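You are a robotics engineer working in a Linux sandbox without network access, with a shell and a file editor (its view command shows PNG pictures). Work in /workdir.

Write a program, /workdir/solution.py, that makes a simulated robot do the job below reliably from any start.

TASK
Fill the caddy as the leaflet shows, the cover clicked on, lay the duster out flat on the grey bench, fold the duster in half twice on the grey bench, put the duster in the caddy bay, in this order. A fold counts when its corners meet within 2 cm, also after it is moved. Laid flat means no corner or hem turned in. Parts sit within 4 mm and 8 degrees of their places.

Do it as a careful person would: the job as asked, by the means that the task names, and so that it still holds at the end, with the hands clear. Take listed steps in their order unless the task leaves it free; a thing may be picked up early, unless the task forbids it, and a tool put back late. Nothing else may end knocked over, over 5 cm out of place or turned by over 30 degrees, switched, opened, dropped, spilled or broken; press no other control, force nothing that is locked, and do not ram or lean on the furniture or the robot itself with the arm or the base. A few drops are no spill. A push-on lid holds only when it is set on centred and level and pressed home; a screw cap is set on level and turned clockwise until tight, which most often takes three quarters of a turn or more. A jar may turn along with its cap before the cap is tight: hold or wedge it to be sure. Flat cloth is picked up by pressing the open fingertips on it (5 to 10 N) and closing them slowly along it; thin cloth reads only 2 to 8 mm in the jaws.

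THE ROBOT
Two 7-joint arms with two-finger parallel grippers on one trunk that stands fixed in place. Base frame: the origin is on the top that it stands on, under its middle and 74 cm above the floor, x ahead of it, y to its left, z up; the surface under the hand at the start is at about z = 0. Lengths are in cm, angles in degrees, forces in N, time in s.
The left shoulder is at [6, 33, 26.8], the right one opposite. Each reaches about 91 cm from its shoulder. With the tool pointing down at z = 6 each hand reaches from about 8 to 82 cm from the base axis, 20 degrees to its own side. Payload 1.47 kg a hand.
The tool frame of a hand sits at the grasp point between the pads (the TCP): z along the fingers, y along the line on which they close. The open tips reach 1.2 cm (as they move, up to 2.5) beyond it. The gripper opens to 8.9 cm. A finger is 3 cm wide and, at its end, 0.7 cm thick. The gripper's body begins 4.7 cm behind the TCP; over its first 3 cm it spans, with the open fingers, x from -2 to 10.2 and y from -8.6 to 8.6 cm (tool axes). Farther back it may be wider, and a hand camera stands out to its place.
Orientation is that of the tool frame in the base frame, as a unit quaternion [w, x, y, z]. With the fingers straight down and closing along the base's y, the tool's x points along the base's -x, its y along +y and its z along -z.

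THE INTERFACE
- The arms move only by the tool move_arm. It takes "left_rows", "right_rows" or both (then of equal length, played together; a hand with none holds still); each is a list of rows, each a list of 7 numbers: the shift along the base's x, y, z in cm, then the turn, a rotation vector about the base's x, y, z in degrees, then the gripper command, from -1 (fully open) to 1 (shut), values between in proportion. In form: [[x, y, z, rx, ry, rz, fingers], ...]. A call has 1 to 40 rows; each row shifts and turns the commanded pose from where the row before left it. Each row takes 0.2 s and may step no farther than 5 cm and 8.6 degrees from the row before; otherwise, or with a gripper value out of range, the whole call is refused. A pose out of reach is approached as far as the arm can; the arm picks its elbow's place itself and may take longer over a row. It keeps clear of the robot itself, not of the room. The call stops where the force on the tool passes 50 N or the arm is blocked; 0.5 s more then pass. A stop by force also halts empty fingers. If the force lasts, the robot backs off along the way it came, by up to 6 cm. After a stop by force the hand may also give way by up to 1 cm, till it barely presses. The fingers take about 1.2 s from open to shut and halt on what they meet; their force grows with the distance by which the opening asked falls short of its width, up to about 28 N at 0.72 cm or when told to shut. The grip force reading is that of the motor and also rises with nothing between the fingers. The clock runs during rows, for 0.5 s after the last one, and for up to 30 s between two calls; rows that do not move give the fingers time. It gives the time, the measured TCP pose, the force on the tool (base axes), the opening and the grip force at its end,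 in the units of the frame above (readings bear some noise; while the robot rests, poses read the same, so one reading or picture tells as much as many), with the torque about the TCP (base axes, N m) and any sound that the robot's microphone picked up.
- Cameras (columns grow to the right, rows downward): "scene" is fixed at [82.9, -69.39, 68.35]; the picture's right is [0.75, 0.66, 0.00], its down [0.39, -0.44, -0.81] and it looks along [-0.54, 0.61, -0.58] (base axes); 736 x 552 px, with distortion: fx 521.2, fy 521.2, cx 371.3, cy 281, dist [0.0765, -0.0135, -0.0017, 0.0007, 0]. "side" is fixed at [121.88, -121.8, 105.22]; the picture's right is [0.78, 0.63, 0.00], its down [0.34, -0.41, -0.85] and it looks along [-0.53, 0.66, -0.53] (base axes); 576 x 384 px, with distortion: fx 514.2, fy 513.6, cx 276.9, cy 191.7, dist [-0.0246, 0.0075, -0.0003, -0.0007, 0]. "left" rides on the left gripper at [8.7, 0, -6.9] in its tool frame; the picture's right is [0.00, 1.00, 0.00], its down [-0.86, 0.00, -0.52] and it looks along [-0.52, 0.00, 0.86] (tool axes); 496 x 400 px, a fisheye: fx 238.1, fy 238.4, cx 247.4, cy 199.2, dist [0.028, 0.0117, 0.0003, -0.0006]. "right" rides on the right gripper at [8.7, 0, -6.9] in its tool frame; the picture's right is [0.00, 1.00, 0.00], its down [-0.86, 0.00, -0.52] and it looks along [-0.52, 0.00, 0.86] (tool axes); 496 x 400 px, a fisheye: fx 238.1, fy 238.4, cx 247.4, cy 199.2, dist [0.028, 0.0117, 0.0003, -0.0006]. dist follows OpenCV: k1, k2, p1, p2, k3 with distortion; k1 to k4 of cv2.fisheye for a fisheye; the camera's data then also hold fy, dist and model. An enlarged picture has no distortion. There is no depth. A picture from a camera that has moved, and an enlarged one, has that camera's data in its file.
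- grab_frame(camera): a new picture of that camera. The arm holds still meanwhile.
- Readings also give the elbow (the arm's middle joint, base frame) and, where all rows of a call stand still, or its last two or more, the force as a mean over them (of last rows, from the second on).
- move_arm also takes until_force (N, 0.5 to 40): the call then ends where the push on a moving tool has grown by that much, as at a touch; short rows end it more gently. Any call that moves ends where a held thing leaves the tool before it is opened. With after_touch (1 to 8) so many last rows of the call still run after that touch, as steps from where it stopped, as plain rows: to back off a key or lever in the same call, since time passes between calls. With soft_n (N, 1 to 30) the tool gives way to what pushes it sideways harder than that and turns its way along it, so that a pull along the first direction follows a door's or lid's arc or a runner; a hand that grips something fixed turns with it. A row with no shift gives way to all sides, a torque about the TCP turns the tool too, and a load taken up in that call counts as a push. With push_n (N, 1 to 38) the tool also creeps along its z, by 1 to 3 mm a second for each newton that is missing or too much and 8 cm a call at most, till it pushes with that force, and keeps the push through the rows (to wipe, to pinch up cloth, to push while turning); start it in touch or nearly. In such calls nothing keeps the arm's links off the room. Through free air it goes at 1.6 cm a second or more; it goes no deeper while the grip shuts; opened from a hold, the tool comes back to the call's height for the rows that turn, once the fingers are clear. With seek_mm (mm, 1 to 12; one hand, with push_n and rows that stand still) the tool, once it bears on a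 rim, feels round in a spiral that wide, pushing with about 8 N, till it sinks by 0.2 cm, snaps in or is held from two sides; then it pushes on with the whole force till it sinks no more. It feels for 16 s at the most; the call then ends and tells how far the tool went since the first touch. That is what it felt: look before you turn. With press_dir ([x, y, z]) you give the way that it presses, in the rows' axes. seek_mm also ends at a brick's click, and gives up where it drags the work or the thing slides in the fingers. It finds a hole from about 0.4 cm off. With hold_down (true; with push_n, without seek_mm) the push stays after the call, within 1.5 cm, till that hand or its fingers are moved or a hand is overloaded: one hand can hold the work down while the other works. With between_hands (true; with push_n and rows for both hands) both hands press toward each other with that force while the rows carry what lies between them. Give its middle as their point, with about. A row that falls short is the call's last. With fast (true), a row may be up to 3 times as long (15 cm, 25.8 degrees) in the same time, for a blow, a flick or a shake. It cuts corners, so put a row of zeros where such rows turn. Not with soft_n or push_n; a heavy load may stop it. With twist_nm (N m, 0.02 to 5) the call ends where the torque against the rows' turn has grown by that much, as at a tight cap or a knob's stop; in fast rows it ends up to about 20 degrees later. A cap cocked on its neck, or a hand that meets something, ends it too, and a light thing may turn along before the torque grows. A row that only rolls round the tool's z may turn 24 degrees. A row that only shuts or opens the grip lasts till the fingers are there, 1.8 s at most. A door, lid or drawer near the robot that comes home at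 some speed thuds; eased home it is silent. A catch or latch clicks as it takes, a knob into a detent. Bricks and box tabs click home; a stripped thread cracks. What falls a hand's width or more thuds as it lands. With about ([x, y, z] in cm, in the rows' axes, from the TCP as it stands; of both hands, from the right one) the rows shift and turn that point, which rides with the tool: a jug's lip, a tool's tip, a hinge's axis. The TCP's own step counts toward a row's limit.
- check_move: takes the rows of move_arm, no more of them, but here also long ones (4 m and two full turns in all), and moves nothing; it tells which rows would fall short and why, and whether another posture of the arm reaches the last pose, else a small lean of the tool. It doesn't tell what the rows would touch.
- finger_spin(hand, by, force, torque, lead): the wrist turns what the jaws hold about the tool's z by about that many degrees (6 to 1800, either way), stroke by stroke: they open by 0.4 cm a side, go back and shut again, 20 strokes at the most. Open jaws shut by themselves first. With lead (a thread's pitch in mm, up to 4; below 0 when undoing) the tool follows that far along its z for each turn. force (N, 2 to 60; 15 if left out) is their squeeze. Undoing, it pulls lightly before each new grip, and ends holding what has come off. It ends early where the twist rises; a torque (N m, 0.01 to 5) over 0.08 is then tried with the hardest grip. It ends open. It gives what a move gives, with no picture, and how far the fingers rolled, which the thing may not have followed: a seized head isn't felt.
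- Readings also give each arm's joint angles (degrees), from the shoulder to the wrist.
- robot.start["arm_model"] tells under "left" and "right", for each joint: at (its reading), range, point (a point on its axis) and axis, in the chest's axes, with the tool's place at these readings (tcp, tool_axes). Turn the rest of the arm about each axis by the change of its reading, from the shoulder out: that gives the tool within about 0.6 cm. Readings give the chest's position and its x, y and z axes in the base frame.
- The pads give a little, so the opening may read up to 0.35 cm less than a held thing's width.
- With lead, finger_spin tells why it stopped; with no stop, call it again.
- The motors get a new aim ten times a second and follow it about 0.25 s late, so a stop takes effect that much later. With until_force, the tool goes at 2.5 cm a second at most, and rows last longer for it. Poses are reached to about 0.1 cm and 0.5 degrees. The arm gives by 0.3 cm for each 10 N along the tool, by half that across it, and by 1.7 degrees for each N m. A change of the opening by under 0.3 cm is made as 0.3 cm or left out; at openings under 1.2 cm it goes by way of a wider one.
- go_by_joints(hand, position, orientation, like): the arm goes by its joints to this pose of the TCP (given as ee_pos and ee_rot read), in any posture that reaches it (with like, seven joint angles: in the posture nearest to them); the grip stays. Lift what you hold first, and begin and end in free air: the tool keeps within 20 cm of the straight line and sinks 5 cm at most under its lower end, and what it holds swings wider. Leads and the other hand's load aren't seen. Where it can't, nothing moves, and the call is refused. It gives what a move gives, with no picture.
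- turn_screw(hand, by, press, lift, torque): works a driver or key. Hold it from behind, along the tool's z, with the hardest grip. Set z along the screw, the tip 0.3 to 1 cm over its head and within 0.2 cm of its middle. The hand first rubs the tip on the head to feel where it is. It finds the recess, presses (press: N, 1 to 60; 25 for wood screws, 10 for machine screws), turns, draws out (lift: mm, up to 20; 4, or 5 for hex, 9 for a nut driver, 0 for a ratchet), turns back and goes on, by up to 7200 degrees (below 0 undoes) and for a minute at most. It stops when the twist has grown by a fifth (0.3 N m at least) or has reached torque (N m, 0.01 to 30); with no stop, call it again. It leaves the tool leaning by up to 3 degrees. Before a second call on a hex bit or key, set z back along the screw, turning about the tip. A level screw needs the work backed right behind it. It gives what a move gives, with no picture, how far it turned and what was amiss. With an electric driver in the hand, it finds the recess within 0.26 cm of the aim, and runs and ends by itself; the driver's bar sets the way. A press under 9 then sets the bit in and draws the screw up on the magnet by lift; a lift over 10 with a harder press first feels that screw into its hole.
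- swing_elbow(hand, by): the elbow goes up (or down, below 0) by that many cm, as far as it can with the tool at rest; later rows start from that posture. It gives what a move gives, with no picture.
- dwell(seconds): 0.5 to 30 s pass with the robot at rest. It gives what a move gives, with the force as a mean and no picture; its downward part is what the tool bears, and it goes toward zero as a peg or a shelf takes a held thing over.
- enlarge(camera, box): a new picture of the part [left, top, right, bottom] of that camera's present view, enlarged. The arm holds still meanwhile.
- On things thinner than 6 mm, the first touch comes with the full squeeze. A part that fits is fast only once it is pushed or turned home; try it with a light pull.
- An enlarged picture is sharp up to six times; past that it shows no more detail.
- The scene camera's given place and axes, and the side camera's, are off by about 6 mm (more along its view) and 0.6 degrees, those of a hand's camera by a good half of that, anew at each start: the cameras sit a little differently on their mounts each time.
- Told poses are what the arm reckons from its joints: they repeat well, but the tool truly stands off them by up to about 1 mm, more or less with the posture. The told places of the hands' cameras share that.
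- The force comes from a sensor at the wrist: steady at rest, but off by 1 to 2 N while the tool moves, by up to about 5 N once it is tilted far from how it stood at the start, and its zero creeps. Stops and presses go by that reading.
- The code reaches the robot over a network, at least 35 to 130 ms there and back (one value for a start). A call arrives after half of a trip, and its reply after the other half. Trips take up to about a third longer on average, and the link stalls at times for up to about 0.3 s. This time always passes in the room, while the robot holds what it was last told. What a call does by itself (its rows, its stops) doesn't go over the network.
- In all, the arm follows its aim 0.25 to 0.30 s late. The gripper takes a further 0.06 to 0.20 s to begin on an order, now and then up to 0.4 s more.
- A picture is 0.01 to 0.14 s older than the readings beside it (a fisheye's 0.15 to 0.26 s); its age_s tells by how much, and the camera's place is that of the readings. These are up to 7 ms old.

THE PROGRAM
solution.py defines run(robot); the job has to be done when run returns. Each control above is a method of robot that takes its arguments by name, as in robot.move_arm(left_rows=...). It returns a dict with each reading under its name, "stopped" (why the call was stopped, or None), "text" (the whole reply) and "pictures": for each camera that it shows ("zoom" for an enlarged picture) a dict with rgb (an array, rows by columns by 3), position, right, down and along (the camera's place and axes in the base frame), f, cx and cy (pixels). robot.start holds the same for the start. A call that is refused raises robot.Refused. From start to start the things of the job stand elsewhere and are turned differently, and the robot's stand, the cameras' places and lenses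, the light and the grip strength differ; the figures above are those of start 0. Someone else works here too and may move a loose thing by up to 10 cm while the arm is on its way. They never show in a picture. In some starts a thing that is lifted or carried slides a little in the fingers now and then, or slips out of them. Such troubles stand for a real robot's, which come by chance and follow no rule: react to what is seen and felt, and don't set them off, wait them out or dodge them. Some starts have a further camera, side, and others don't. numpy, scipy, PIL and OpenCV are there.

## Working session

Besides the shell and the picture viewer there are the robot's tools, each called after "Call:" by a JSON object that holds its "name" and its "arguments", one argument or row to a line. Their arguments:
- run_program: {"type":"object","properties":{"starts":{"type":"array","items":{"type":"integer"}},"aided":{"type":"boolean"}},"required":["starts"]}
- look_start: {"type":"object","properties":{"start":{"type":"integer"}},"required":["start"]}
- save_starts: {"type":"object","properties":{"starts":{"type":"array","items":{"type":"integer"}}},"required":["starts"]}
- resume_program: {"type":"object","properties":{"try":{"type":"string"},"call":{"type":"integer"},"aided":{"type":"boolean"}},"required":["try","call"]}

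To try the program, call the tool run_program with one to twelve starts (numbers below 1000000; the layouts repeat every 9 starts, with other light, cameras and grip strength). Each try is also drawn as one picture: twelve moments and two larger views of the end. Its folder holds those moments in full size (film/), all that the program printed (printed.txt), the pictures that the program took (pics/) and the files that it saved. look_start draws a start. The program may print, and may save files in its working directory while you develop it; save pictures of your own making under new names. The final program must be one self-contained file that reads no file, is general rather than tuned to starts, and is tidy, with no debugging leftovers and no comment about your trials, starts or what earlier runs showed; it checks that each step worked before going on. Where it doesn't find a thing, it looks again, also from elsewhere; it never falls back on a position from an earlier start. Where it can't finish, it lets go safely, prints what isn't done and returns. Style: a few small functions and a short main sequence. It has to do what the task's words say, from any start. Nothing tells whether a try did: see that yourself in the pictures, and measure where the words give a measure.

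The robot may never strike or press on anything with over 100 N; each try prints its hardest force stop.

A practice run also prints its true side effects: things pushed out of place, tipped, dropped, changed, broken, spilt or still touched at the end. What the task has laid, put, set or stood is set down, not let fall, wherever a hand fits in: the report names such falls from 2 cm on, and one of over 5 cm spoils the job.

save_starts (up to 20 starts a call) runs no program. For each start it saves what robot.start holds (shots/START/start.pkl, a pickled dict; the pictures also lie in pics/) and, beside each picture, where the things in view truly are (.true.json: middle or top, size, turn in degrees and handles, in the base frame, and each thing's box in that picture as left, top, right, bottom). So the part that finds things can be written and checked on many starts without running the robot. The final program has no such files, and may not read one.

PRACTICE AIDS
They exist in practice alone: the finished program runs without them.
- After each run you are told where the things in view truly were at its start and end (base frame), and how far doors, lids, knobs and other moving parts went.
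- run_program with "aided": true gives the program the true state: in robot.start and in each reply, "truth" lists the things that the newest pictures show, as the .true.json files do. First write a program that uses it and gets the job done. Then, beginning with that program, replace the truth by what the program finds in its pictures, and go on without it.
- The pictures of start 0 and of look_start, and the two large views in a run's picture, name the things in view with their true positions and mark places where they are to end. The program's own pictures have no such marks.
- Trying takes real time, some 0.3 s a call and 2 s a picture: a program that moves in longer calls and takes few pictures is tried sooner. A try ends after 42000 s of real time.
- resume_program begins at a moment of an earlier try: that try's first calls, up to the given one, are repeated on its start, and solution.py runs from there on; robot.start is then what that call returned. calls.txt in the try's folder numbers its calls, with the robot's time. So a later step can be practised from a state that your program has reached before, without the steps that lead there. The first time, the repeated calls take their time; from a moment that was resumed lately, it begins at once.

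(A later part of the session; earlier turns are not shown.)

```bash
cd /workdir && cat src/c_sight.py src/d_things.py src/e_eyes.py
```

```text
# ---------------------------------------------------------------- pictures

# Hue, its spread and the least strength of each colour, after balancing on the grey bench.
COLOURS = {'red': (0, 11, .33), 'orange': (20, 8.5, .35), 'wood': (33, 7, .18), 'yellow': (46, 9, .3),
           'green': (148, 26, .04), 'teal': (179, 13, .23), 'blue': (203, 12, .27)}


class View:
    """A hand camera's picture. The fix is that camera's shift and turn on its mount."""

    def __init__(self, picture, hand, fix):
        self.picture, self.hand, self.fix = picture, hand, fix
        self.origin = np.array(picture['position'])
        self.axes = np.array([picture['right'], picture['down'], picture['along']])
        rgb = cv2.GaussianBlur(picture['rgb'].astype(np.float32), (0, 0), .8) + 4
        grey = rgb[(rgb.min(2) > .7 * rgb.max(2)) & (rgb.max(2) > 40)]
        if len(grey):
            rgb /= np.median(grey / grey.mean(1, keepdims=True), axis=0)
        self.rgb, self.maps = rgb, {}

    def local(self, points):
        return ((points - self.origin) @ self.axes.T - self.fix[:3]) @ turn(self.fix[3:], 1)

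    def project(self, points):
        ray, picture = self.local(points), self.picture
        scale = 1 / np.maximum(ray[..., 2], 1e-3)
        if picture.get('model') == 'fisheye':
            aside = np.hypot(ray[..., 0], ray[..., 1]) + 1e-9
            angle = np.arctan2(aside, ray[..., 2])
            scale = angle * np.polyval([*picture['dist'][::-1], 1], angle ** 2) / aside
        focus = picture['f'], picture.get('fy', picture['f'])
        return ray[..., :2] * scale[..., None] * focus + (picture['cx'], picture['cy'])

    def likeness(self, colour):
        """A picture that is higher by about 1 where it has this colour."""
        if colour not in self.maps:
            red, green, blue = np.moveaxis(self.rgb, 2, 0)
            if colour == 'white':
                self.maps[colour] = 3.5 * np.log(self.rgb.min(2)) - np.clip(11 * np.log(green / red), 0, 1)
            elif colour == 'white or hollow':
                self.maps[colour] = cv2.morphologyEx(self.likeness('white'), cv2.MORPH_CLOSE, np.ones((25, 25)))
            elif colour == 'light':
                self.maps[colour] = np.log(green + blue)
            elif colour == 'dark':
                self.maps[colour] = np.clip(1.6 * np.log(np.median(green) / self.rgb.max(2)) - .8, 0, 1)
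            elif colour == 'felt':
                self.maps[colour] = (np.clip(8 * np.log(blue / green), -.5, .5) - 2.2 * np.log(self.rgb.max(2))
                                     - 2 * self.likeness('red'))
            else:
                hue, spread, strength = COLOURS[colour]
                tint = (red - (green + blue) / 2 + .866j * (green - blue)) / self.rgb.max(2) / np.exp(1j * np.radians(hue))
                self.maps[colour] = (np.clip(tint.real / strength - .5, 0, 1)
                                     * np.clip(2.5 - 2 * np.abs(np.angle(tint, deg=True)) / spread, 0, 1))
        return self.maps[colour]

    def read(self, colour, pixels):
        """The likeness at these pixels, NaN outside the picture."""
        return map_coordinates(self.likeness(colour), [pixels[..., 1], pixels[..., 0]], order=1, cval=np.nan)


class Piece:
    """A convex solid of one colour, in the frame of the thing that it belongs to."""

    def __init__(self, colour, points):
        self.colour, self.points, self.hull = colour, np.array(points), ConvexHull(points)
        self.middle = self.points.mean(0)

    def outline(self, eye):
        """Evenly spaced points on the outline that the eye sees, and its outward normals."""
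        front = self.hull.equations @ [*eye, 1] > 0
        facet, corner = np.nonzero(front[:, None] & ~front[self.hull.neighbors])
        start, end = (self.points[self.hull.simplices[facet, corner - k]] for k in (1, 2))
        normals = np.cross(end - start, start - eye)
        lengths = np.linalg.norm(normals, axis=1) / np.linalg.norm(start - eye, axis=1)
        normals = unit(normals * np.sign((normals * (start - self.middle)).sum(1, keepdims=True)))
        marks = np.r_[0, np.cumsum(lengths)]
        count = int(12 * np.sqrt(marks[-1]))
        share, edge = np.modf(np.interp((np.arange(count) + .5) * marks[-1] / count, marks, np.arange(len(marks))))
        edge = edge.astype(int)
        return start[edge] + share[:, None] * (end - start)[edge], normals[edge]

    def met(self, eye, points):
        """How far along the ray to each point it enters this piece (1 at the point, inf if never)."""
        near, far = self.hull.equations @ [*eye, 1], np.c_[points, np.ones(len(points))] @ self.hull.equations.T
        share = near / (near - far + 1e-12)
        enter, leave = np.where(near > far, share, -np.inf).max(1), np.where(near > far, np.inf, share).min(1)
        return np.where(enter < leave, enter, np.inf)


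def barrel(colour, *rings, x=0, y=0):
    return Piece(colour, [radius * heading(a) + (x, y, z) for radius, z in rings for a in range(0, 360, 15)])


def block(colour, length, width, low, high, x=0, y=0):
    return Piece(colour, list(product((x - length / 2, x + length / 2), (y - width / 2, y + width / 2), (low, high))))


def edges(view, pieces, pose, span):
    """Looks across a thing's outline, span cm each way, for the edges in the picture.

    Gives the outline's points and normals, the edges' offsets from them, and how clear the edges are.
    """
    p, axes = pose
    eye, found = (view.origin - p) @ axes, []
    step = max(.025, .6 * np.linalg.norm(eye) / view.picture['f'], span / 25)
    count = int(np.ceil(span / step))
    offsets = step * np.arange(-count - 3, count + 4)
    for piece in pieces:
        points, normals = piece.outline(eye)
        seen = np.ones(len(points), bool)
        for other in pieces:
            if other is not piece:
                seen &= other.met(eye, points + .15 * normals) > (9 if other.colour == piece.colour else .985)
        points, normals = p + points[seen] @ axes.T, normals[seen] @ axes.T
        line = view.read(piece.colour, view.project(points[:, None] + offsets[:, None] * normals[:, None]))
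        drop = sum(weight * (line[:, 3 - k:-3 - k] - line[:, 3 + k:][:, :2 * count + 1])
                   for k, weight in ((1, .25), (2, .45), (3, .3)))
        best = np.argmax(np.nan_to_num(drop) * (1 - .4 * (offsets[3:-3] / offsets[-4]) ** 2), 1)
        found.append(np.c_[points, normals, offsets[3:-3][best], np.clip(drop[np.arange(len(best)), best], 0, 1)])
    found = np.concatenate(found)
    found = found[np.isfinite(found[:, 7])]
    return found[:, :3], found[:, 3:6], found[:, 6], found[:, 7]


def fit(views, pieces, pose, loose, spans, fixes=()):
    """Moves a pose, and the cameras' fixes if given, till the outlines lie on the pictures' edges.

    loose tells how freely it may shift along and turn about x, y and z. Gives the pose and a score up to 1.
    """
    p, axes = pose
    slack = np.r_[loose, [.3, .3, .3, .35, .35, .35] * len(fixes)]
    moved = np.r_[np.zeros(6), np.ravel(fixes)]
    for span in spans:
        rows, gaps, weights = [], [], []
        centre = p + axes @ pieces[0].middle
        for view in views:
            points, normals, offsets, clear = edges(view, pieces, (p, axes), span)
            levers = np.radians(np.cross(points - centre, normals))
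            camera = -np.c_[normals @ view.axes.T, np.radians(np.cross(points - view.origin, normals)) @ view.axes.T]
            rows.append(np.hstack([normals, levers] + [camera * (fix is view.fix) for fix in fixes]))
            gaps.append(offsets)
            weights.append(clear ** 2)
        rows, gaps, weights = map(np.concatenate, (rows, gaps, weights))
        change, noise = np.zeros(len(slack)), .05 + span / 4
        for _ in range(5):
            trust = weights / (noise ** 2 + (gaps - rows @ change) ** 2) / 5
            change = np.linalg.solve((rows.T * trust) @ rows + np.diag(slack ** -2.),
                                     (rows.T * trust) @ gaps - moved / slack ** 2)
        moved += change
        axes = turn(change[3:6], 1) @ axes
        p = centre + change[:3] - axes @ pieces[0].middle
        for k, fix in enumerate(fixes, 1):
            fix[:] = moved[6 * k:6 * k + 6]
    clear = np.concatenate([edges(view, pieces, (p, axes), spans[-1] / 2)[3] for view in views])
    return (p, axes), clear.sum() / max(len(clear), 20)


def spots(views, piece, around, radius, heights):
    """The places where two views agree on a patch of a piece's colour and size, each with its long direction."""
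    size = np.median(np.ptp(piece.points, axis=0)) / 2
    step = np.clip(size / 2.5, .3, 1.5)
    across = np.arange(-radius, radius, step)
    grid = np.stack(np.meshgrid(around[0] + across, around[1] + across, heights, indexing='ij'), -1)
    cuts = np.array([view.read(piece.colour, view.project(grid)) for view in views])
    seen = np.isfinite(cuts)
    cuts = np.where(seen, cuts, np.median(cuts[seen]) if seen.any() else 0)
    inner, outer = (gaussian_filter(cuts, (0, k * size / step, k * size / step, 0)) for k in (.5, 1.3))
    votes, shared = np.sort((inner - outer) * seen, 0)[-2], np.sort(cuts, 0)[-2]
    while votes.max() > .08:
        best = np.unravel_index(votes.argmax(), votes.shape)
        away = grid - grid[best]
        distance = np.linalg.norm(away, axis=3)
        patch = away[(distance < np.ptp(piece.points, axis=0).max() * .8) & (shared > shared[best] - .5)]
        yield grid[best], bearing(np.linalg.eigh(np.cov(patch[:, :2].T, bias=True))[1][:, 1])
        votes[distance < 2.5 * size] = 0

# ---------------------------------------------------------------- things

def marker(colour):
    """The cap, and as much of the barrel as shows above a socket."""
    return [barrel(colour, (.68, 7.4), (.68, 11.1), (.5, 11.25)), barrel('white', (.66, 3.4), (.66, 7.4))]


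# Each thing stands on its frame's origin, and is looked for by its first piece.
SHAPES = {
    'caddy': [block('teal', 28.05, 20.05, 0, .6), block('teal', 20.1, 20.1, 0, 2.55, x=4.05),
              barrel('teal', (2.42, .6), (2.42, 3.9), x=-10, y=6.85),
              barrel('orange', (1.1, .6), (1.1, 4.05), x=-8, y=1.2)],
    'board': [block('wood', 8.4, 2.9, .9, 3.75, x=4.3, y=5), block('green', 20, 20, .2, .9)],
    'bottle': [barrel('blue', (1.87, 0), (1.87, 8.25), (1.3, 8.55)), barrel('white', (1.1, 8.55), (1.1, 9.8), (.67, 11.4))],
    'cover': [barrel('white or hollow', (1.45, 0), (1.45, 3.35))],
    'black marker': marker('dark'),
    'orange marker': marker('orange'),
    'eraser': [block('red', 6.9, 3.55, .7, 3.15), block('felt', 6.9, 3.5, 0, .7)],
}
# The ways in which a thing can lie besides upright, as turns about its x and y.
TUMBLES = {'bottle': [(0, 90)], 'black marker': [(0, 90)], 'orange marker': [(0, 90)],
           'eraser': [(90, 0), (180, 0), (0, 90)], 'cover': [(0, 90), (78, 45), (78, -45)]}
# The score from which a fit counts.
SURE = {'caddy': .55, 'board': .45, 'bottle': .5, 'cover': .71, 'black marker': .53, 'orange marker': .53, 'eraser': .47}
FLAT = (3, 3, .01, .01, .01, 20)
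LEVEL = (2, 2, 2, .01, .01, 20)
FREE = (2, 2, 2, 20, 20, 20)


def depth(name, axes, point):
    """How far a thing that is turned so reaches below one of its points."""
    return max(point @ axes[2], *(((point - piece.points) @ axes[2]).max() for piece in SHAPES[name]))


def aspect(name, axes):
    """What stands out of a thing that is turned so. A standing cover's sides look as grey as the bench."""
    if name != 'cover':
        return SHAPES[name]
    return [barrel('white', (1.45, 3.3 * (axes[2, 2] > .7)), (1.45, .05 + 3.3 * (axes[2, 2] > -.7)))]


def mouth_down(views, pose, score):
    """A fit of the cover, turned end for end if its hollow shows at the wrong one. It counts only if a view shows an end."""
    p, axes = pose
    faces, view = max(((unit(view.origin - p) @ axes[:, 2], view) for view in views), key=lambda pair: abs(pair[0]))
    rings = np.multiply.outer(np.arange(0, 1.5, .1), [heading(a) for a in range(0, 360, 10)]) + 3.35 * (faces > 0) * UP
    shade = view.read('light', view.project(p + rings @ axes.T))
    hollow = np.percentile(shade[10:].max(0) - shade[:9].mean(0), 35) > .14
    if hollow == (faces > 0):
        pose = p + 3.35 * axes[:, 2], axes * (1, -1, -1)
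    return pose, score * (abs(faces) > .3)


def find(views, name, around, radius):
    """The pose of a thing that best fits the views, and its score. Freer fits and plainer shapes have to fit better."""
    pieces, best = SHAPES[name], (None, 0)
    spans = np.geomspace(max(np.ptp(piece.points) for piece in pieces) / 4 + .3, .2, 7)
    fixed = name in ('caddy', 'board')
    heights = pieces[0].middle[2:] if fixed else np.arange(.7, 13)
    for place, long_way in islice(spots(views, pieces[0], around, radius, heights), 12 if pieces[0].colour == 'dark' else 5):
        for tumble, yaw, loose in product([(0, 0)] + TUMBLES.get(name, []), (long_way, long_way + 180),
                                          [FLAT] if fixed else [LEVEL, FREE]):
            axes = turn(UP, yaw) @ turn((*tumble, 0), 1)
            shown = aspect(name, axes)
            pose, score = fit(views, shown, (place - axes @ shown[0].middle, axes), loose, spans)
            score -= .04 * (loose is FREE) + .08 * (name == 'cover' and tumble == (0, 0))
            if score > best[1] and -.7 < pose[0][2] - depth(name, pose[1], np.zeros(3)) < 4.6:
                best = pose, score
    return mouth_down(views, *best) if name == 'cover' and best[1] else best


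def posts_of(name, pose):
    """Posts that cover a thing."""
    for piece in SHAPES[name]:
        points = pose[0] + piece.points @ pose[1].T
        ways = np.linalg.eigh(np.cov(points[:, :2].T))[1]
        radius, length = np.ptp(points[:, :2] @ ways, axis=0) / 2
        if points[:, 2].max() > 1:
            for along in np.linspace(radius - length, length - radius, round(2 * length / radius - 1)):
                yield *points.mean(0)[:2] + along * ways[:, 1], radius, points[:, 2].max()


class Eyes:
    """Looks with the hands' cameras, and keeps the poses of the things found."""

    def __init__(self, rig):
        self.rig, self.poses, self.home, self.looks = rig, {}, None, 0
        self.duster, self.trailed, self.areas = np.array([30., 0, 0]), np.zeros(3), []
        self.hems, self.order, self.refolds = heading(0), ORDERS[0], 0
        self.fix = {h: np.zeros(6) for h in HANDS}
        self.first = {h: (rig.pose(h), self.shoot(h)) for h in HANDS}

    def shoot(self, hand, target=None, span=None):
        """The hand camera's whole view, or an enlarged one of span cm round a target."""
        if span is None:
            return View(self.rig.robot.grab_frame(camera=hand)['pictures'][hand], hand, self.fix[hand])
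        (then, first), now = self.first[hand], self.rig.pose(hand)
        point, size = then[0] + then[1] @ now[1].T @ (target - now[0]), np.array(first.rgb.shape[1::-1])
        half = min(first.picture['f'] * np.arctan(span / 2 / np.linalg.norm(point - first.origin)), size[1] / 2 - 10)
        middle = np.clip(first.project(point), half, size - 1 - half)
        box = np.r_[middle - half, middle + half].astype(int).tolist()
        return View(self.rig.robot.enlarge(camera=hand, box=box)['pictures']['zoom'], hand, self.fix[hand])

    def look(self, target, span=None, count=2, hands=HANDS, distance=38):
        """Views of a place from different sides, and from others at each call."""
        views, taken, self.looks = [], [], self.looks + 1
        for _ in range(count):
            options = []
            for hand, yaw, tilt in product(hands, range(0, 360, 30), (-10, 10, 30)):
                axes = down(yaw, tilt)
                p = target - axes @ (CAMERA + distance * np.array([-.33, 0, .945]))
                cost = (sum(3 * max(0, heading(yaw) @ heading(other) + .5) for other in taken) + (tilt + 10) / 30
                        + heading(yaw) @ heading(137 * self.looks) / 3)
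                if p[0] > 12 and abs(p[1]) < 55:
                    options.append((cost, {hand: [(p, axes, OPEN)]}, hand, yaw))
            _, _, hand, yaw = self.rig.take_up(options)
            taken.append(yaw)
            views.append(self.shoot(hand, target, span))
        return views

    def peer(self, target, way):
        """A close view of a place from one direction."""
        options = [(abs(tilt - 15) / 15, {hand: [(target + 32 * way - down(yaw, tilt) @ CAMERA, down(yaw, tilt), OPEN)]}, hand)
                   for hand, yaw, tilt in product(HANDS, range(0, 360, 30), (0, 15))]
        return self.shoot(self.rig.take_up(options)[2], target, 16)

    def note(self, name, pose):
        self.poses[name], self.rig.posts[name] = pose, list(posts_of(name, pose))

    def fence_in(self):
        """Keeps hands and wrists from going far past the caddy or behind the shoulders, where walls may stand."""
        (p, axes), (board, _) = self.poses['caddy'], self.poses['board']
        marks = [(p, 26), (board, 26)] + [(arm.shoulder, 17) for arm in self.rig.arms.values()]
        ways = (axes * np.sign(p @ axes) * (1, -1, 0)).T[:2]
        self.rig.fences = [(way, max(mark @ way + past for mark, past in marks)) for way in ways]

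    def survey(self):
        """Finds the caddy and the board, and from the caddy's outline how the cameras sit on the hands."""
        views = [view for hand, y in zip(HANDS, (20, -20))
                 for view in self.look(np.array([33, y, 0]), hands=[hand], distance=50)]
        for name in ('caddy', 'board'):
            pose, score = find(views, name, (35, 0), 65)
            if score < SURE[name] / 4:
                raise Setback(f'the {name} is not in sight')
            self.note(name, pose)
        self.fence_in()
        pose = self.poses['caddy']
        views = [view for hand in HANDS for view in self.look(pose[0], 42, 3, [hand])]
        pose, score = fit(views, SHAPES['caddy'], pose, FLAT, [1.5, 1, .6, .3, .2, .15], list(self.fix.values()))
        if score < SURE['caddy']:
            raise Setback('the caddy is not clear to see')
        self.note('caddy', pose)
        self.home = pose[0]
        self.search('board', [], [self.poses['board'][0]])
        return True

    def spot(self, names, place):
        """Looks round a place and notes those of the things that lie there. Gives the first one's fit."""
        views = self.look(at_height(place, 3), 36)
        fits = [find(views, name, place, 17) for name in names]
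        for name, (pose, score) in zip(names, fits):
            if score > SURE[name]:
                self.note(name, pose)
        return fits[0]

    def search(self, name, others, places):
        """Looks for a thing at likely places, then all over the bench, and a second time at what may be it."""
        grid = sorted(product((18, 38, 58), range(-40, 41, 20)), key=lambda p: np.hypot(*(p - places[0][:2])))
        for place in places * 2 + grid:
            try:
                pose, score = self.spot([name, *others], place)
                if .7 * SURE[name] < score <= SURE[name]:
                    pose, score = self.spot([name], pose[0])
                if score > SURE[name]:
                    return
            except (Setback, self.rig.robot.Refused):
                continue
        raise Setback(f'the {name} is not to be found')

    def review_caddy(self):
        """Looks at the caddy's seats and notes where it now stands. Gives the views."""
        pose = self.poses['caddy']
        views = self.look(pose[0] + pose[1] @ (-8, 0, 4), 38)
        pose, score = fit(views, SHAPES['caddy'], pose, FLAT, [3, 2, 1, .6, .3, .2, .15])
        if score > SURE['caddy']:
            self.note('caddy', pose)
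        else:
            self.search('caddy', [], [pose[0]])
        return views

    def confirm(self, hand, name):
        """Checks from where the hand is that a thing has stayed in its place."""
        p, axes = self.poses[name]
        pieces = aspect(name, axes)
        view = self.shoot(hand, p + axes @ pieces[0].middle, 12 + np.ptp(pieces[0].points))
        pose, score = fit([view], pieces, (p, axes), FLAT, [1, .6, .3, .2])
        if score < .3 or np.linalg.norm(pose[0] - p) > .65 + .15 * self.rig.whim:
            raise Setback(f'the {name} has moved')
```

```bash
cd /workdir && cat src/f_parts.py src/z_main.py
```

```text
# ---------------------------------------------------------------- filling the caddy

# In the leaflet's order: the grip's height on the upright part and those on the tumbled one, how much of its foot the
# fingers leave free, its seat in the caddy, how deep that is, what it goes onto, and the score from which it is seen there.
Part = namedtuple('Part', 'grip grips foot seat deep onto seen')
PARTS = {'bottle': Part(7.1, (5.6, 7.2, 3.5, 1.4), .4, (-10, 6.9, .6), 3.3, 'caddy', .5),
         'cover': Part(3.1, (1.7,), .3, (-10, 6.9, 9.15), 1.3, 'bottle', .6),
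         'black marker': Part(9, (9.9, 7.7, 5.6, 3.5, 1.4), .1, (-12.35, 1.2, .6), 3.3, 'caddy', .5),
         'orange marker': Part(9, (9.9, 7.7, 5.6, 3.5, 1.4), .1, (-8, 1.2, .6), 3.3, 'caddy', .55),
         'eraser': Part(1.9, (1.9,), 1.5, (-9.9, -5.6, .6), 1, 'caddy', .63)}
# What shows of a part in its seat.
SEATED = {**SHAPES, 'cover': aspect('cover', np.eye(3)), 'eraser': [block('red', 6.9, 3.55, 1.2, 3.15)]}
TILTS = sorted({side * tilt for side in (1, -1) for tilt in (0, 20, 35, 45, 55, 65, 90, 110, 135, 160)})
STILL = [0] * 7
GRIPPED = .8


def seat(eyes, name):
    p, axes = eyes.poses['caddy']
    return p + axes @ PARTS[name].seat, axes @ turn(UP, 90)


def slant(axes):
    """The angle in radians by which the z of some axes is off straight down."""
    return np.arccos(np.clip(-axes[2, 2], -1, 1))


def passes(rig, name, feet, reach):
    """Whether a part whose foot takes this way clears all that stands about."""
    way = np.concatenate([np.linspace(*leg, 40) for leg in zip(feet, feet[1:])])
    posts = np.array(rig.posts_but([name]))
    aside = np.linalg.norm(way[:, None, :2] - posts[:, :2], axis=2) - posts[:, 2]
    return not ((aside < reach + .8) & (way[:, 2:] < posts[:, 3] + .5)).any()


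def grasps(name, start, end, heights):
    """The ways to hold a part that is turned so at the start and the end: cost, tool axes in its frame, TCP and width."""
    for (rank, height), yaw, tilt in product(enumerate(heights), range(0, 360, 90 if name == 'eraser' else 15), TILTS):
        hold, grip = down(yaw, tilt), height * UP
        ups = start[2] @ hold, end[2] @ hold
        if ups[0][2] < -.6 and ups[1][2] < -.4 and max(abs(ups[0][1]), abs(ups[1][1])) < (.4 if name == 'eraser' else .2):
            width = round(np.ptp(SHAPES[name][0].points @ hold[:, 1]), 1)
            deepest = min((PARTS[name].foot + 1.5 * abs(up[0]) - depth(name, axes, grip)) / up[2]
                          for up, axes in zip(ups, (start, end)))
            tcp = grip - max(tip_length(width) - deepest, 0) * hold[:, 2]
            if depth(name, hold.T, tcp) < PALM and (height > PARTS[name].deep + .3 or end[2, 2] < .9):
                yield rank / 2 + width, hold, tcp, width


def transfers(rig, name, pose, goal, spins):
    """The strokes that could take a part from a pose to a goal, which may be spun about its own axis."""
    body, upright = SHAPES[name][0], min(pose[1][2, 2], goal[1][2, 2]) > .9
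    heights = [PARTS[name].grip] if upright else PARTS[name].grips
    for (cost, hold, tcp, width), level in product(grasps(name, pose[1], goal[1], heights), (9, 15)):
        first, start = pose[1] @ hold, pose[0] + pose[1] @ tcp
        back, opening = first[:, 2] / first[2, 2], min(width + 1.7 - rig.leeway / 2, OPEN)
        hanging = max(depth(name, axes, tcp) for _, axes in (pose, goal))
        lifted = start + 4 * UP
        high = lifted + max(level + hanging - lifted[2], 0) * back
        feet = np.array([lifted, high, at_height(goal[0] + goal[1] @ tcp, high[2])])
        feet -= pose[1] @ tcp if upright else hanging * UP
        if not passes(rig, name, feet[1 - upright:], np.ptp(body.points[:, :2]) / 2 if upright else hanging + 2):
            continue
        pick = [(start + rise * back, first, opening) for rise in (max(HOVER - start[2], 9), 5.5, 0)]
        for hand, spin in product(HANDS, spins):
            axes = goal[1] @ turn(UP, spin)
            end, last = goal[0] + axes @ tcp, axes @ hold
            swing = Rotation.from_matrix(last @ first.T).magnitude()
            path = pick + [(lifted, first, width), (high, first, width), (at_height(end, high[2]), last, width),
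                           (end, last, width), (end - 6 * last[:, 2], last, opening)]
            if swing < 3:
                yield cost + 1.6 * slant(first) + .8 * slant(last) + swing / 3 + level / 20, {hand: path}, hand


def rests(rig, eyes, name):
    """The poses in which a part could be put down in the bay or on the board, the roomiest places first."""
    def room(points):
        return post_gap((points[None], np.zeros(1)), rig.posts_but([name, 'caddy']))[0]

    points = np.vstack([np.zeros(3), *(piece.points for piece in SHAPES[name])])
    centre = points[:, 2].max() / 2 * UP
    tumbles = [(0, 90)] if 'marker' in name else [(0, 0), (0, 90)] + [(0, -90), (90, 0), (-90, 0)] * (name == 'eraser')
    places = [eyes.poses[thing][0] + eyes.poses[thing][1] @ place
              for thing, place in [*product(['board'], product((-6, 0, 6), (-6, -1, 6), [.9])), ('caddy', (6, 0, .6))]]
    for tumble, place, yaw in product(tumbles, sorted(places, key=lambda p: -room(p[None]))[:4], range(0, 360, 45)):
        axes = turn(UP, yaw) @ turn((*tumble, 0), 1)
        p = place + depth(name, axes, centre) * UP - axes @ centre
        if room(p + points @ axes.T) > 2 and room(place[None]) > 4:
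            yield p, axes


def plan_transfer(rig, eyes, name, ignore):
    """The strokes that take a part to its seat, or else to a rest, best one from where it can get there, and that rest.

    If there is no other way, the fingers may come close to low things.
    """
    (p, axes), goal, relay = eyes.poses[name], seat(eyes, name), None
    spins = range(0, 360, 180 if name == 'eraser' else 30)
    if name != 'eraser' and axes[2, 2] < .9:
        axes = turn(UP, bearing(axes[:, 2])) @ lean(0, 180 - np.degrees(slant(axes)))
    for rig.leeway in (0, 1.2):
        options = list(transfers(rig, name, (p, axes), goal, spins))
        if rig.choose(options, ignore):
            return options, None
        for rest in rests(rig, eyes, name):
            options = list(transfers(rig, name, (p, axes), rest, [0]))
            if rig.choose(options, ignore):
                relay = options, rest
                if rig.choose(transfers(rig, name, rest, goal, spins), ignore):
                    break
        if relay:
            return relay
    raise Setback(f'no safe way to take the {name}')


def pick(rig, eyes, name, hand, path):
    """Closes the fingers on a part, looking on the way whether it's still there. Gives the rest of the path."""
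    _, near, grasp, *onward = path
    eyes.confirm(hand, name)
    rig.move({hand: [near]})
    eyes.confirm(hand, name)
    rig.move({hand: [grasp]}, .5, until_force=5)
    short = (rig.pose(hand)[0] - grasp[0]) @ grasp[1]
    if np.linalg.norm(short) > 1.3:
        raise Setback(f'the fingers met something above the {name}')
    rig.grip([hand], 0)
    if abs(rig.width(hand) - onward[0][2]) > .6:
        raise Setback(f'the {name} is not in the fingers')
    return [(p + short[2] * axes[:, 2], axes, 0) for p, axes, _ in (grasp, *onward)]


def lower(rig, hand, waypoint):
    """Lowers a part till it bears. Tells whether that is at the waypoint."""
    p, axes, _ = waypoint
    for force in (4, 6):
        rig.move({hand: [(p - 1.5 * UP, axes, 0)]}, .4, GRIPPED, until_force=force)
        if rig.pose(hand)[0][2] < p[2] + .5:
            return True
    return False


def insert(rig, name, hand, waypoint):
    """Lowers a part into its seat. Where it bears on the rim it feels for the hole, at need also from either side."""
    p, axes, _ = waypoint
    for aside in np.outer((0, .45, -.45), np.cross(axes[:, 1], UP)):
        rig.move({hand: [(at_height(p + aside, rig.pose(hand)[0][2]), axes, 0)]}, least=GRIPPED)
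        if not lower(rig, hand, (p + aside, axes, 0)):
            rig.play({hand: [STILL] * 3}, push_n=10, seek_mm=5, press_dir=[0, 0, -1])
        if rig.pose(hand)[0][2] < p[2] + .6 * PARTS[name].deep:
            return
        rig.play({hand: [[0, 0, 1.5, 0, 0, 0, 0]]})
    raise Setback(f'the {name} does not go in')


def transfer(rig, eyes, name):
    """Takes a part to its seat; if it can't get there, it is put back."""
    ignore = name, 'caddy', PARTS[name].onto
    options, rest = plan_transfer(rig, eyes, name, ignore)
    _, stroke, hand = rig.take_up(options, ignore)
    grasp, lifted, high, over, placed, _ = pick(rig, eyes, name, hand, stroke[hand])
    try:
        rig.move({hand: [lifted, high, over]}, least=GRIPPED)
        rig.sounds = ''
        if rest:
            lower(rig, hand, placed)
        else:
            if over[1][2, 2] < -.8:
                eyes.confirm(hand, 'caddy')
            insert(rig, name, hand, placed)
    except Setback:
        if rig.width(hand) > GRIPPED:
            p, axes, _ = rig.pose(hand)
            rig.move({hand: [(at_height(p, high[0][2]), axes, 0), high, lifted]}, least=GRIPPED)
            lower(rig, hand, grasp)
        raise
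    rig.grip([hand], stroke[hand][-1][2])
    rig.move({hand: stroke[hand][-1:]})
    eyes.note(name, rest or seat(eyes, name))
    if rest:
        raise Setback(f'the {name} needs another grip')


def press_cover(rig, eyes):
    """Presses on the cover with the shut fingertips, ever harder, unless or until it is heard to snap on."""
    def clicked():
        return rig.sounds.rfind('snap') > rig.sounds.rfind('pop')

    if clicked():
        return
    top = seat(eyes, 'cover')[0] + 3.4 * UP
    options = []
    for hand, yaw, tilt in product(HANDS, range(0, 360, 30), (0, 15)):
        axes = down(yaw, tilt)
        tips = top + 1.5 * np.sign(tilt) * axes[:, 0]
        options.append((tilt / 5, {hand: [by_tips(tips + rise * UP, axes, 0) for rise in (7, 1)]}, hand))
    _, stroke, hand = rig.take_up(options, ignore=('cover', 'bottle'))
    eyes.confirm(hand, 'caddy')
    rig.move(stroke)
    for force in (10, 18, 26, 33, 38):
        if not clicked():
            rig.play({hand: [STILL] * 8}, push_n=force, press_dir=[0, 0, -1])
    rig.rise()
    if not clicked() or not seated(eyes, 'cover'):
        raise Setback('the cover has not clicked on')


def seated(eyes, name):
    """Looks whether a part is in its seat."""
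    views = eyes.review_caddy()
    pose, score = fit(views, SEATED[name], seat(eyes, name), LEVEL, [.6, .4, .25, .15])
    return score > PARTS[name].seen and np.abs(pose[0] - seat(eyes, name)[0]).max() < .5


def stow(rig, eyes, name):
    """Puts one part in its seat and looks whether it is there. On a later go it first looks where it has got to."""
    again = rig.whim > 0
    under_hand = min((rig.pose(hand)[0] for hand in HANDS), key=lambda p: p[2])
    if not (again and seated(eyes, name)):
        if again or name not in eyes.poses:
            places = [eyes.poses[thing][0] for thing in (name, 'board', 'caddy') if thing in eyes.poses]
            eyes.search(name, list(PARTS)[list(PARTS).index(name) + 1:], [under_hand] * again + places)
        transfer(rig, eyes, name)
        if not seated(eyes, name):
            raise Setback(f'the {name} is not in its seat')
    eyes.note(name, seat(eyes, name))
    if name == 'cover':
        press_cover(rig, eyes)
    return True


# ---------------------------------------------------------------- the job

def persist(rig, what, tries, step, *arguments):
    """Repeats a step till it tells that it is done, letting go after each setback."""
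    rig.whim = rig.leeway = 0
    for _ in range(tries):
        try:
            if step(*arguments):
                return True
            rig.whim = 0
        except (Setback, rig.robot.Refused) as setback:
            print(f'Setback ({what}): {setback}')
            rig.whim += 1
            rig.let_go()
    return False


def run(robot):
    rig = Rig(robot)
    eyes = Eyes(rig)
    stages = [('finding the caddy and the board', 4, eyes.survey),
              *[(f'placing the {name}', 12, stow, rig, eyes, name) for name in PARTS],
              ('making room', 2, make_room, rig, eyes),
              ('folding and stowing the duster', 60, tend_duster, rig, eyes, [])]
    while stages and persist(rig, *stages[0]):
        del stages[0]
    if stages:
        print('Not done:', '; '.join(what for what, *_ in stages))
```

```bash
cd /workdir && cat dev/spy.py dev/s25.py; cut -c1-260 runs/123_start32/log.txt | tail -70
```

```text
# ---- dev spy
import builtins, pickle, time
np.set_printoptions(precision=2,suppress=True,linewidth=200)
_LOG=open('log.txt','w'); _RIG=[]; _VIEWS=[]
def note(*a): builtins.print('[%.0f #%d]'%(_RIG[0].now['t'],_N[0]) if _RIG else '',*a,file=_LOG,flush=True)
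def print(*a): note('PRINT',*a); builtins.print(*a)
_N=[0]
def _wrap(owner,name,show):
    f=owner[name] if isinstance(owner,dict) else getattr(owner,name)
    def g(*a,**k):
        r=f(*a,**k); show(r,*a,**k); return r
    if isinstance(owner,dict): owner[name]=g
    else: setattr(owner,name,g)
class _Robot:
    def __init__(s,r): s._r=r; s.start=r.start; s.Refused=r.Refused
    def __getattr__(s,n):
        def f(**k):
            _N[0]+=1
            try: x=getattr(s._r,n)(**k)
            except s.Refused as e: note('REFUSED',n,{a:np.round(b,1).tolist() if a!='hand' else b for a,b in k.items() if 'rows' not in a},str(e)[:100]); raise
            s.last=x
            ex=[l[:160] for l in x['text'].split('\n') if not l.startswith(('t:','left_','right_','chest','hardest','head pan','stops so','stopped','left joints','right joints'))] if n in('move_arm','go_by_joints') else []
            if n in('move_arm','go_by_joints') and (x['stopped'] or ex or len([a for a in k if 'rows' not in a]) and n=='move_arm'):
                note(' ',n,{a:b for a,b in k.items() if 'rows' not in a and n=='move_arm'},*[f"{h[0]} {np.array(x[h+'_ee_pos'])} F{np.array(x[h+'_force']).round(1)} w{x[h+'_grip_width']}" for h in HANDS if h+'_rows' in k or k.get('hand')==h],(x['stopped'] or '')[:60],*ex)
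            return x
        return f
_wrap(Rig,'__init__',lambda r,s,*a:_RIG.append(s))
_IN=[0]
_find=find
def find(views,name,*a):
    _IN[0]=1; r=_find(views,name,*a); _IN[0]=0
    note('find',name,r[0] and r[0][0],r[0] and 'yaw %.0f up %.2f'%(bearing(r[0][1][:,0]),r[0][1][2,2]),'%.2f'%r[1]); return r
_wrap(globals(),'fit',lambda r,views,pieces,pose,*a:_IN[0] or note('fit',len(views),[n for n in SHAPES if SHAPES[n] is pieces or SEATED[n] is pieces],r[0][0]-pose[0],'%.2f'%r[1]))
_wrap(Eyes,'shoot',lambda v,s,h,*a:_VIEWS.append(dict(n=_N[0],hand=h,pic=v.picture,fix=v.fix.copy(),truth=s.rig.robot.last.get('truth'),poses=dict(s.poses))))
_wrap(Rig,'choose',lambda r,s,*a,**k:r and len(next(iter(r[1].values())))>1 and note('chose %.2f'%r[0],list(r[1]),'room',s.margins([r[1]],*a[1:],**k)))
_run=run
def run(robot):
    t0=time.time()
    try: _run(_Robot(robot))
    finally:
        note('END real %.0f'%(time.time()-t0)); pickle.dump(_VIEWS,open('views.pkl','wb'))

# ---- study: let the cover go on its way and photograph how it lies
import os
def _drop(rig,eyes,name,R):
    ignore = name, 'caddy', PARTS[name].onto
    _, stroke, hand = rig.take_up(plan_transfer(rig, eyes, name, ignore)[0], ignore)
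    grasp, lifted, high, over, placed, _ = pick(rig, eyes, name, hand, stroke[hand])
    s=R.choice([0,0,.05,.1,.2,.3,.5,.8,.9]); w=rig.width(hand)
    a=between(high,over,s); b=between(high,over,s+.06); tip=turn(a[1][:,1],R.choice([-8,8]))
    if (tip@a[1])[2,2]>-.6: tip=tip.T
    rig.move({hand:[lifted,high,(a[0],tip@a[1],0)]}); rig.move({hand:[(b[0],tip@b[1],w+2)]},1.5); rig.robot.dwell(seconds=4); note('DROPPED',name,s,a[0])

_WHICH=['bottle']
_transfer=transfer; _DONE=set(); _R=[]
def transfer(rig,eyes,name):
    if name in _WHICH and name not in _DONE:
        _drop(rig,eyes,name,_R[0]); _DONE.add(name); raise Setback('practice drop')
    _transfer(rig,eyes,name)
def _run(robot):
    rig=Rig(robot); eyes=Eyes(rig); _R.append(np.random.default_rng(int(abs(robot.start['left_ee_pos'][0])*100)))
    persist(rig,'survey',4,eyes.survey); _WHICH[:]=[['cover'],['black marker','eraser'],['orange marker','eraser']][_R[0].integers(3)]
    for name in list(PARTS)[:max(map(list(PARTS).index,_WHICH))+1]:
        if not persist(rig,name,6,stow,rig,eyes,name): print('FAILED',name); return
    print('OK')
[321 #171] chose 2.95 ['left'] room [1.25]
[334 #174] fit 1 ['orange marker'] [-0.16  0.02  0.  ] 0.62
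[335 #176] fit 1 ['orange marker'] [-0.08  0.04  0.  ] 0.76
[335 #177]   move_arm {'until_force': 5} l [ 32.67 -27.06  10.24] F[-0.8 -0.1 -0.5] w3.14 
[348 #182] fit 1 ['caddy'] [0.12 0.14 0.  ] 0.67
[349 #184]   move_arm {'until_force': 4} l [36.22 27.11 12.68] F[-0.9 -0.3 -0.4] w1.34 stopped in row 30 (left hand): the force on the tool changed
[356 #185]   move_arm {'until_force': 6} l [36.22 27.02  9.54] F[-1.1 -0.2  0.5] w1.34 stopped in row 10 (left hand): the force on the tool changed
[376 #196] fit 2 ['caddy'] [-0.12 -0.11 -0.  ] 0.62
[376 #196] fit 2 ['orange marker'] [ 0.15 -0.03 -0.03] 0.92
[376 #196] chose 5.38 ['left'] room [4.02]
[376 #196] chose 5.38 ['left'] room [4.02]
[390 #202] fit 1 ['eraser'] [ 0.31 -0.01 -0.  ] 0.80
[391 #204] fit 1 ['eraser'] [ 0.3   0.13 -0.  ] 0.78
[391 #205]   move_arm {'until_force': 5} l [ 42.93 -24.76   5.19] F[-0.7  0.2 -0.4] w5.28 
[399 #210]   move_arm {} l [ 43.29 -15.49  13.37] F[-1.   0.2 -0.6] w5.6  heard: thud
[401 #211] DROPPED eraser 0.1 [ 43.19 -18.35  13.38]
[401 #211] PRINT Setback (eraser): practice drop
[421 #220] fit 2 ['caddy'] [ 0.09 -0.1  -0.  ] 0.59
[421 #220] fit 2 ['eraser'] [0. 0. 0.] 0.00
[436 #227] find eraser [ 41.64 -12.48   1.91] yaw 43 up -0.00 0.73
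[436 #227] chose 10.53 ['right'] room [0.68]
[436 #227] chose 10.68 ['right'] room [0.87]
[448 #233] fit 1 ['eraser'] [ 0.04 -0.03 -0.  ] 0.76
[450 #235] fit 1 ['eraser'] [ 0.05 -0.03 -0.  ] 0.78
[450 #236]   move_arm {'until_force': 5} r [ 44.07 -15.09   5.61] F[-0.2 -1.7 -0.1] w8.58 
[456 #237] PRINT Setback (eraser): the eraser is not in the fingers
[456 #238]   move_arm {} r [ 44.   -15.14  11.8 ] F[-0.1 -1.6 -0.2] w0.0 stopped in row 3 (right hand): the held thing left the tool;
[479 #248] fit 2 ['caddy'] [-0.01  0.07 -0.  ] 0.68
[479 #248] fit 2 ['eraser'] [0. 0. 0.] 0.00
[488 #252] find eraser [ 45.94 -12.36   1.75] yaw 43 up 0.00 0.74
[488 #252] chose 11.23 ['right'] room [0.81]
[488 #252] chose 11.98 ['right'] room [0.81]
[493 #255] fit 1 ['eraser'] [-0.07  0.07 -0.  ] 0.79
[494 #257] fit 1 ['eraser'] [-0.11  0.14  0.  ] 0.78
[494 #258]   move_arm {'until_force': 5} r [ 48.47 -15.     5.45] F[ 0.1 -1.4 -0.3] w8.61 
[498 #259]   move_arm {} r [ 48.53 -15.05   5.66] F[-0.2 -2.   0.9] w0.0 stopped in row 1 (right hand): the held thing left the tool;
[500 #259] PRINT Setback (eraser): the eraser is not in the fingers
[500 #260]   move_arm {} r [ 48.51 -15.06  10.75] F[-0.1 -1.3 -0.9] w0.0 stopped in row 2 (right hand): the held thing left the tool;
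[518 #268] fit 2 ['caddy'] [-0.02 -0.01 -0.  ] 0.61
[518 #268] fit 2 ['eraser'] [0. 0. 0.] 0.00
[533 #275] find eraser [ 43.17 -12.75   1.85] yaw 26 up 0.00 0.65
[533 #275] chose 12.67 ['right'] room [0.79]
[533 #275] chose 10.55 ['right'] room [0.79]
[541 #279] fit 1 ['eraser'] [-0.01 -0.01 -0.  ] 0.75
[543 #281] fit 1 ['eraser'] [ 0.    0.04 -0.  ] 0.76
[543 #282]   move_arm {'until_force': 5} r [ 44.63 -15.97   5.61] F[-0.2 -1.6 -0.4] w8.61 
[548 #283] PRINT Setback (eraser): the eraser is not in the fingers
[548 #284]   move_arm {} r [ 44.62 -16.09  11.37] F[-0.5 -1.5 -0.5] w0.0 stopped in row 3 (right hand): the held thing left the tool;
[561 #291] fit 2 ['caddy'] [ 0.09 -0.02  0.  ] 0.59
[561 #291] fit 2 ['eraser'] [0. 0. 0.] 0.00
[576 #299] find eraser [ 44.68 -10.42   1.78] yaw 41 up -0.00 0.66
[576 #299] chose 11.01 ['right'] room [0.4]
[576 #299] chose 11.34 ['right'] room [0.85]
[583 #303] fit 1 ['eraser'] [-0.06  0.01 -0.  ] 0.76
[584 #305] fit 1 ['eraser'] [-0.08  0.04  0.  ] 0.77
[584 #306]   move_arm {'until_force': 5} r [ 47.06 -13.08   5.58] F[ 0.1 -1.3 -0.4] w8.58 
[590 #307] PRINT Setback (eraser): the eraser is not in the fingers
[590 #308]   move_arm {} r [ 47.04 -13.16  11.37] F[-0.2 -1.7 -0.9] w0.0 stopped in row 3 (right hand): the held thing left the tool;
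[612 #318] fit 2 ['caddy'] [-0.13  0.05 -0.  ] 0.64
[612 #318] fit 2 ['eraser'] [ 0.  0. -0.] 0.00
[623 #324] find eraser [45.62 -7.61  1.88] yaw 55 up 0.00 0.69
[623 #324] chose 12.28 ['right'] room [0.77]
[623 #324] chose 14.79 ['right'] room [0.77]
[635 #329] fit 1 ['eraser'] [ 0.06 -0.03 -0.  ] 0.78
[636 #331] fit 1 ['eraser'] [ 0.06 -0.09 -0.  ] 0.81
[636 #332]   move_arm {'until_force': 5} r [48.59 -9.7   5.59] F[ 0.  -1.9 -0.1] w8.58 
[642 #333] PRINT Setback (eraser): the eraser is not in the fingers
[642 #334]   move_arm {} r [48.64 -9.75 11.53] F[ 0.1 -1.4 -0.4] w0.0 stopped in row 3 (right hand): the held thing left the tool;
[642 #334] PRINT FAILED eraser
[642 #334] END real 534
```

View /workdir/runs/123_start32/film.png

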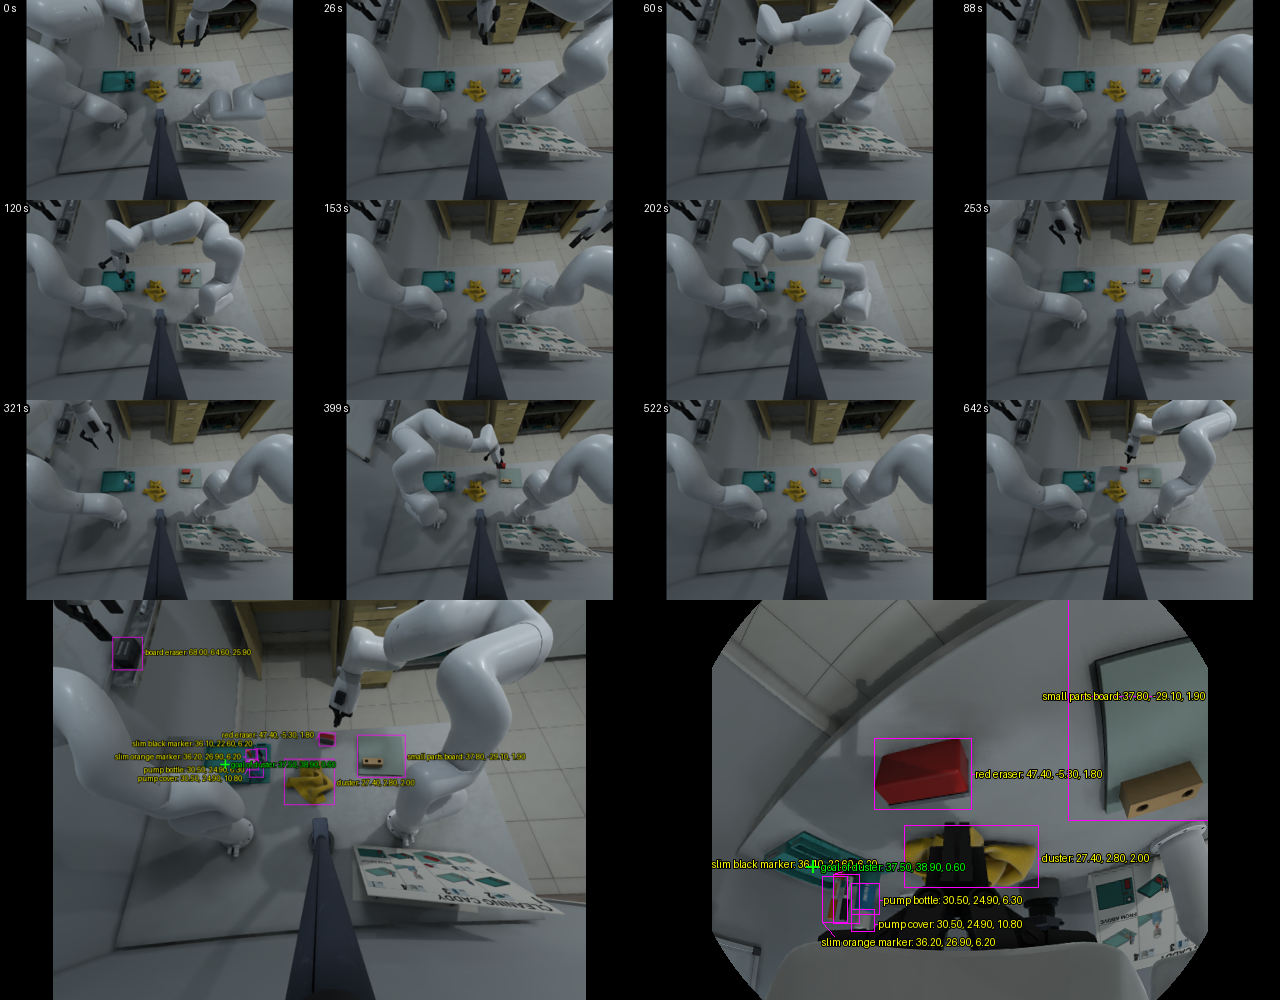

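```bash
cd /workdir && cat runs/123_start33/printed.txt; cut -c1-240 runs/123_start33/log.txt | tail -52
```

```text
Setback (black marker): practice drop
Setback (black marker): the black marker has moved
Setback (black marker): the fingers met something above the black marker
Setback (black marker): the fingers met something above the black marker
Setback (black marker): the fingers met something above the black marker
Setback (black marker): the fingers met something above the black marker
FAILED black marker
[363 #187] find black marker [36.53 14.01  1.4 ] yaw 85 up 0.00 0.63
[363 #187] find orange marker [39.98 17.54  3.15] yaw 110 up 0.00 0.45
[363 #187] find eraser None None 0.00
[363 #187] chose 4.61 ['left'] room [1.68]
[363 #187] chose 4.98 ['left'] room [1.68]
[376 #193] fit 1 ['black marker'] [0.18 0.   0.  ] 0.74
[377 #195] fit 1 ['black marker'] [ 0.25  0.01 -0.  ] 0.79
[377 #196]   move_arm {'until_force': 5} l [38.94 27.57  6.89] F[ 0.4 -0.7  1.2] w3.08 stopped in row 8 (left hand): the force on the tool changed 
[380 #196] PRINT Setback (black marker): the fingers met something above the black marker
[400 #208] fit 2 ['caddy'] [-0.07  0.08  0.  ] 0.65
[400 #208] fit 2 ['black marker'] [-0.19 -0.03 -0.75] 0.19
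[412 #214] find black marker [44.12 27.32  0.82] yaw 176 up 0.00 0.44
[412 #214] find orange marker [39.86 17.45  3.87] yaw -69 up -0.00 0.45
[412 #214] find eraser None None 0.00
[434 #223] find black marker [44.73 27.56  2.87] yaw -153 up 0.00 0.41
[443 #227] find black marker [36.54 14.01  0.45] yaw 130 up 0.10 0.65
[443 #227] find orange marker [38.98 17.69  0.48] yaw 91 up 0.27 0.45
[443 #227] find eraser None None 0.00
[443 #227] chose 4.38 ['left'] room [0.63]
[443 #227] chose 4.56 ['left'] room [0.78]
[455 #232] fit 1 ['black marker'] [0.15 0.02 0.  ] 0.66
[457 #234] fit 1 ['black marker'] [ 0.24 -0.08 -0.  ] 0.75
[457 #235]   move_arm {'until_force': 5} l [38.83 27.95  6.79] F[-0.1 -0.1 -0.1] w3.05 stopped in row 7 (left hand): the force on the tool changed 
[459 #235] PRINT Setback (black marker): the fingers met something above the black marker
[476 #244] fit 2 ['caddy'] [-0.11 -0.32  0.  ] 0.65
[476 #244] fit 2 ['black marker'] [-0.08  0.2  -0.87] 0.24
[497 #254] find black marker [36.53 14.58  1.73] yaw 75 up 0.00 0.62
[497 #254] find orange marker [38.41 16.9   3.66] yaw -30 up -0.00 0.42
[497 #254] find eraser [36.85 25.27  2.96] yaw 85 up -1.00 0.33
[497 #254] chose 5.47 ['left'] room [-0.4]
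[497 #254] chose 4.63 ['left'] room [1.93]
[509 #260] fit 1 ['black marker'] [ 0.3  -0.69  0.  ] 0.74
[511 #262] fit 1 ['black marker'] [ 0.3 -0.8 -0. ] 0.80
[511 #263]   move_arm {'until_force': 5} l [38.5  27.86  6.72] F[-0.3  0.3  0.6] w3.15 stopped in row 9 (left hand): the force on the tool changed 
[514 #263] PRINT Setback (black marker): the fingers met something above the black marker
[537 #275] fit 2 ['caddy'] [ 0.11 -0.01  0.  ] 0.59
[537 #275] fit 2 ['black marker'] [-0.16  0.15 -0.63] 0.23
[542 #279] find black marker [26.52 28.93  4.1 ] yaw -165 up -0.00 0.41
[542 #279] find orange marker [26.64 29.7   1.65] yaw 169 up -0.00 0.44
[542 #279] find eraser None None 0.00
[563 #287] find black marker [37.89 32.33  2.19] yaw -80 up 0.00 0.48
[578 #294] find black marker [36.78 13.53  1.38] yaw 86 up 0.00 0.72
[578 #294] find orange marker [39.32 17.09  3.48] yaw -60 up -0.00 0.46
[578 #294] find eraser None None 0.00
[578 #294] chose 5.06 ['left'] room [-0.33]
[578 #294] chose 4.44 ['left'] room [-0.48]
[585 #297] fit 1 ['black marker'] [0.   0.29 0.  ] 0.68
[587 #299] fit 1 ['black marker'] [-0.5   0.21  0.  ] 0.47
[587 #300]   move_arm {'until_force': 5} l [38.65 27.11  6.9 ] F[-1.1 -0.1  1. ] w3.12 stopped in row 8 (left hand): the force on the tool changed 
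[589 #300] PRINT Setback (black marker): the fingers met something above the black marker
[591 #301] PRINT FAILED black marker
[591 #301] END real 501
```

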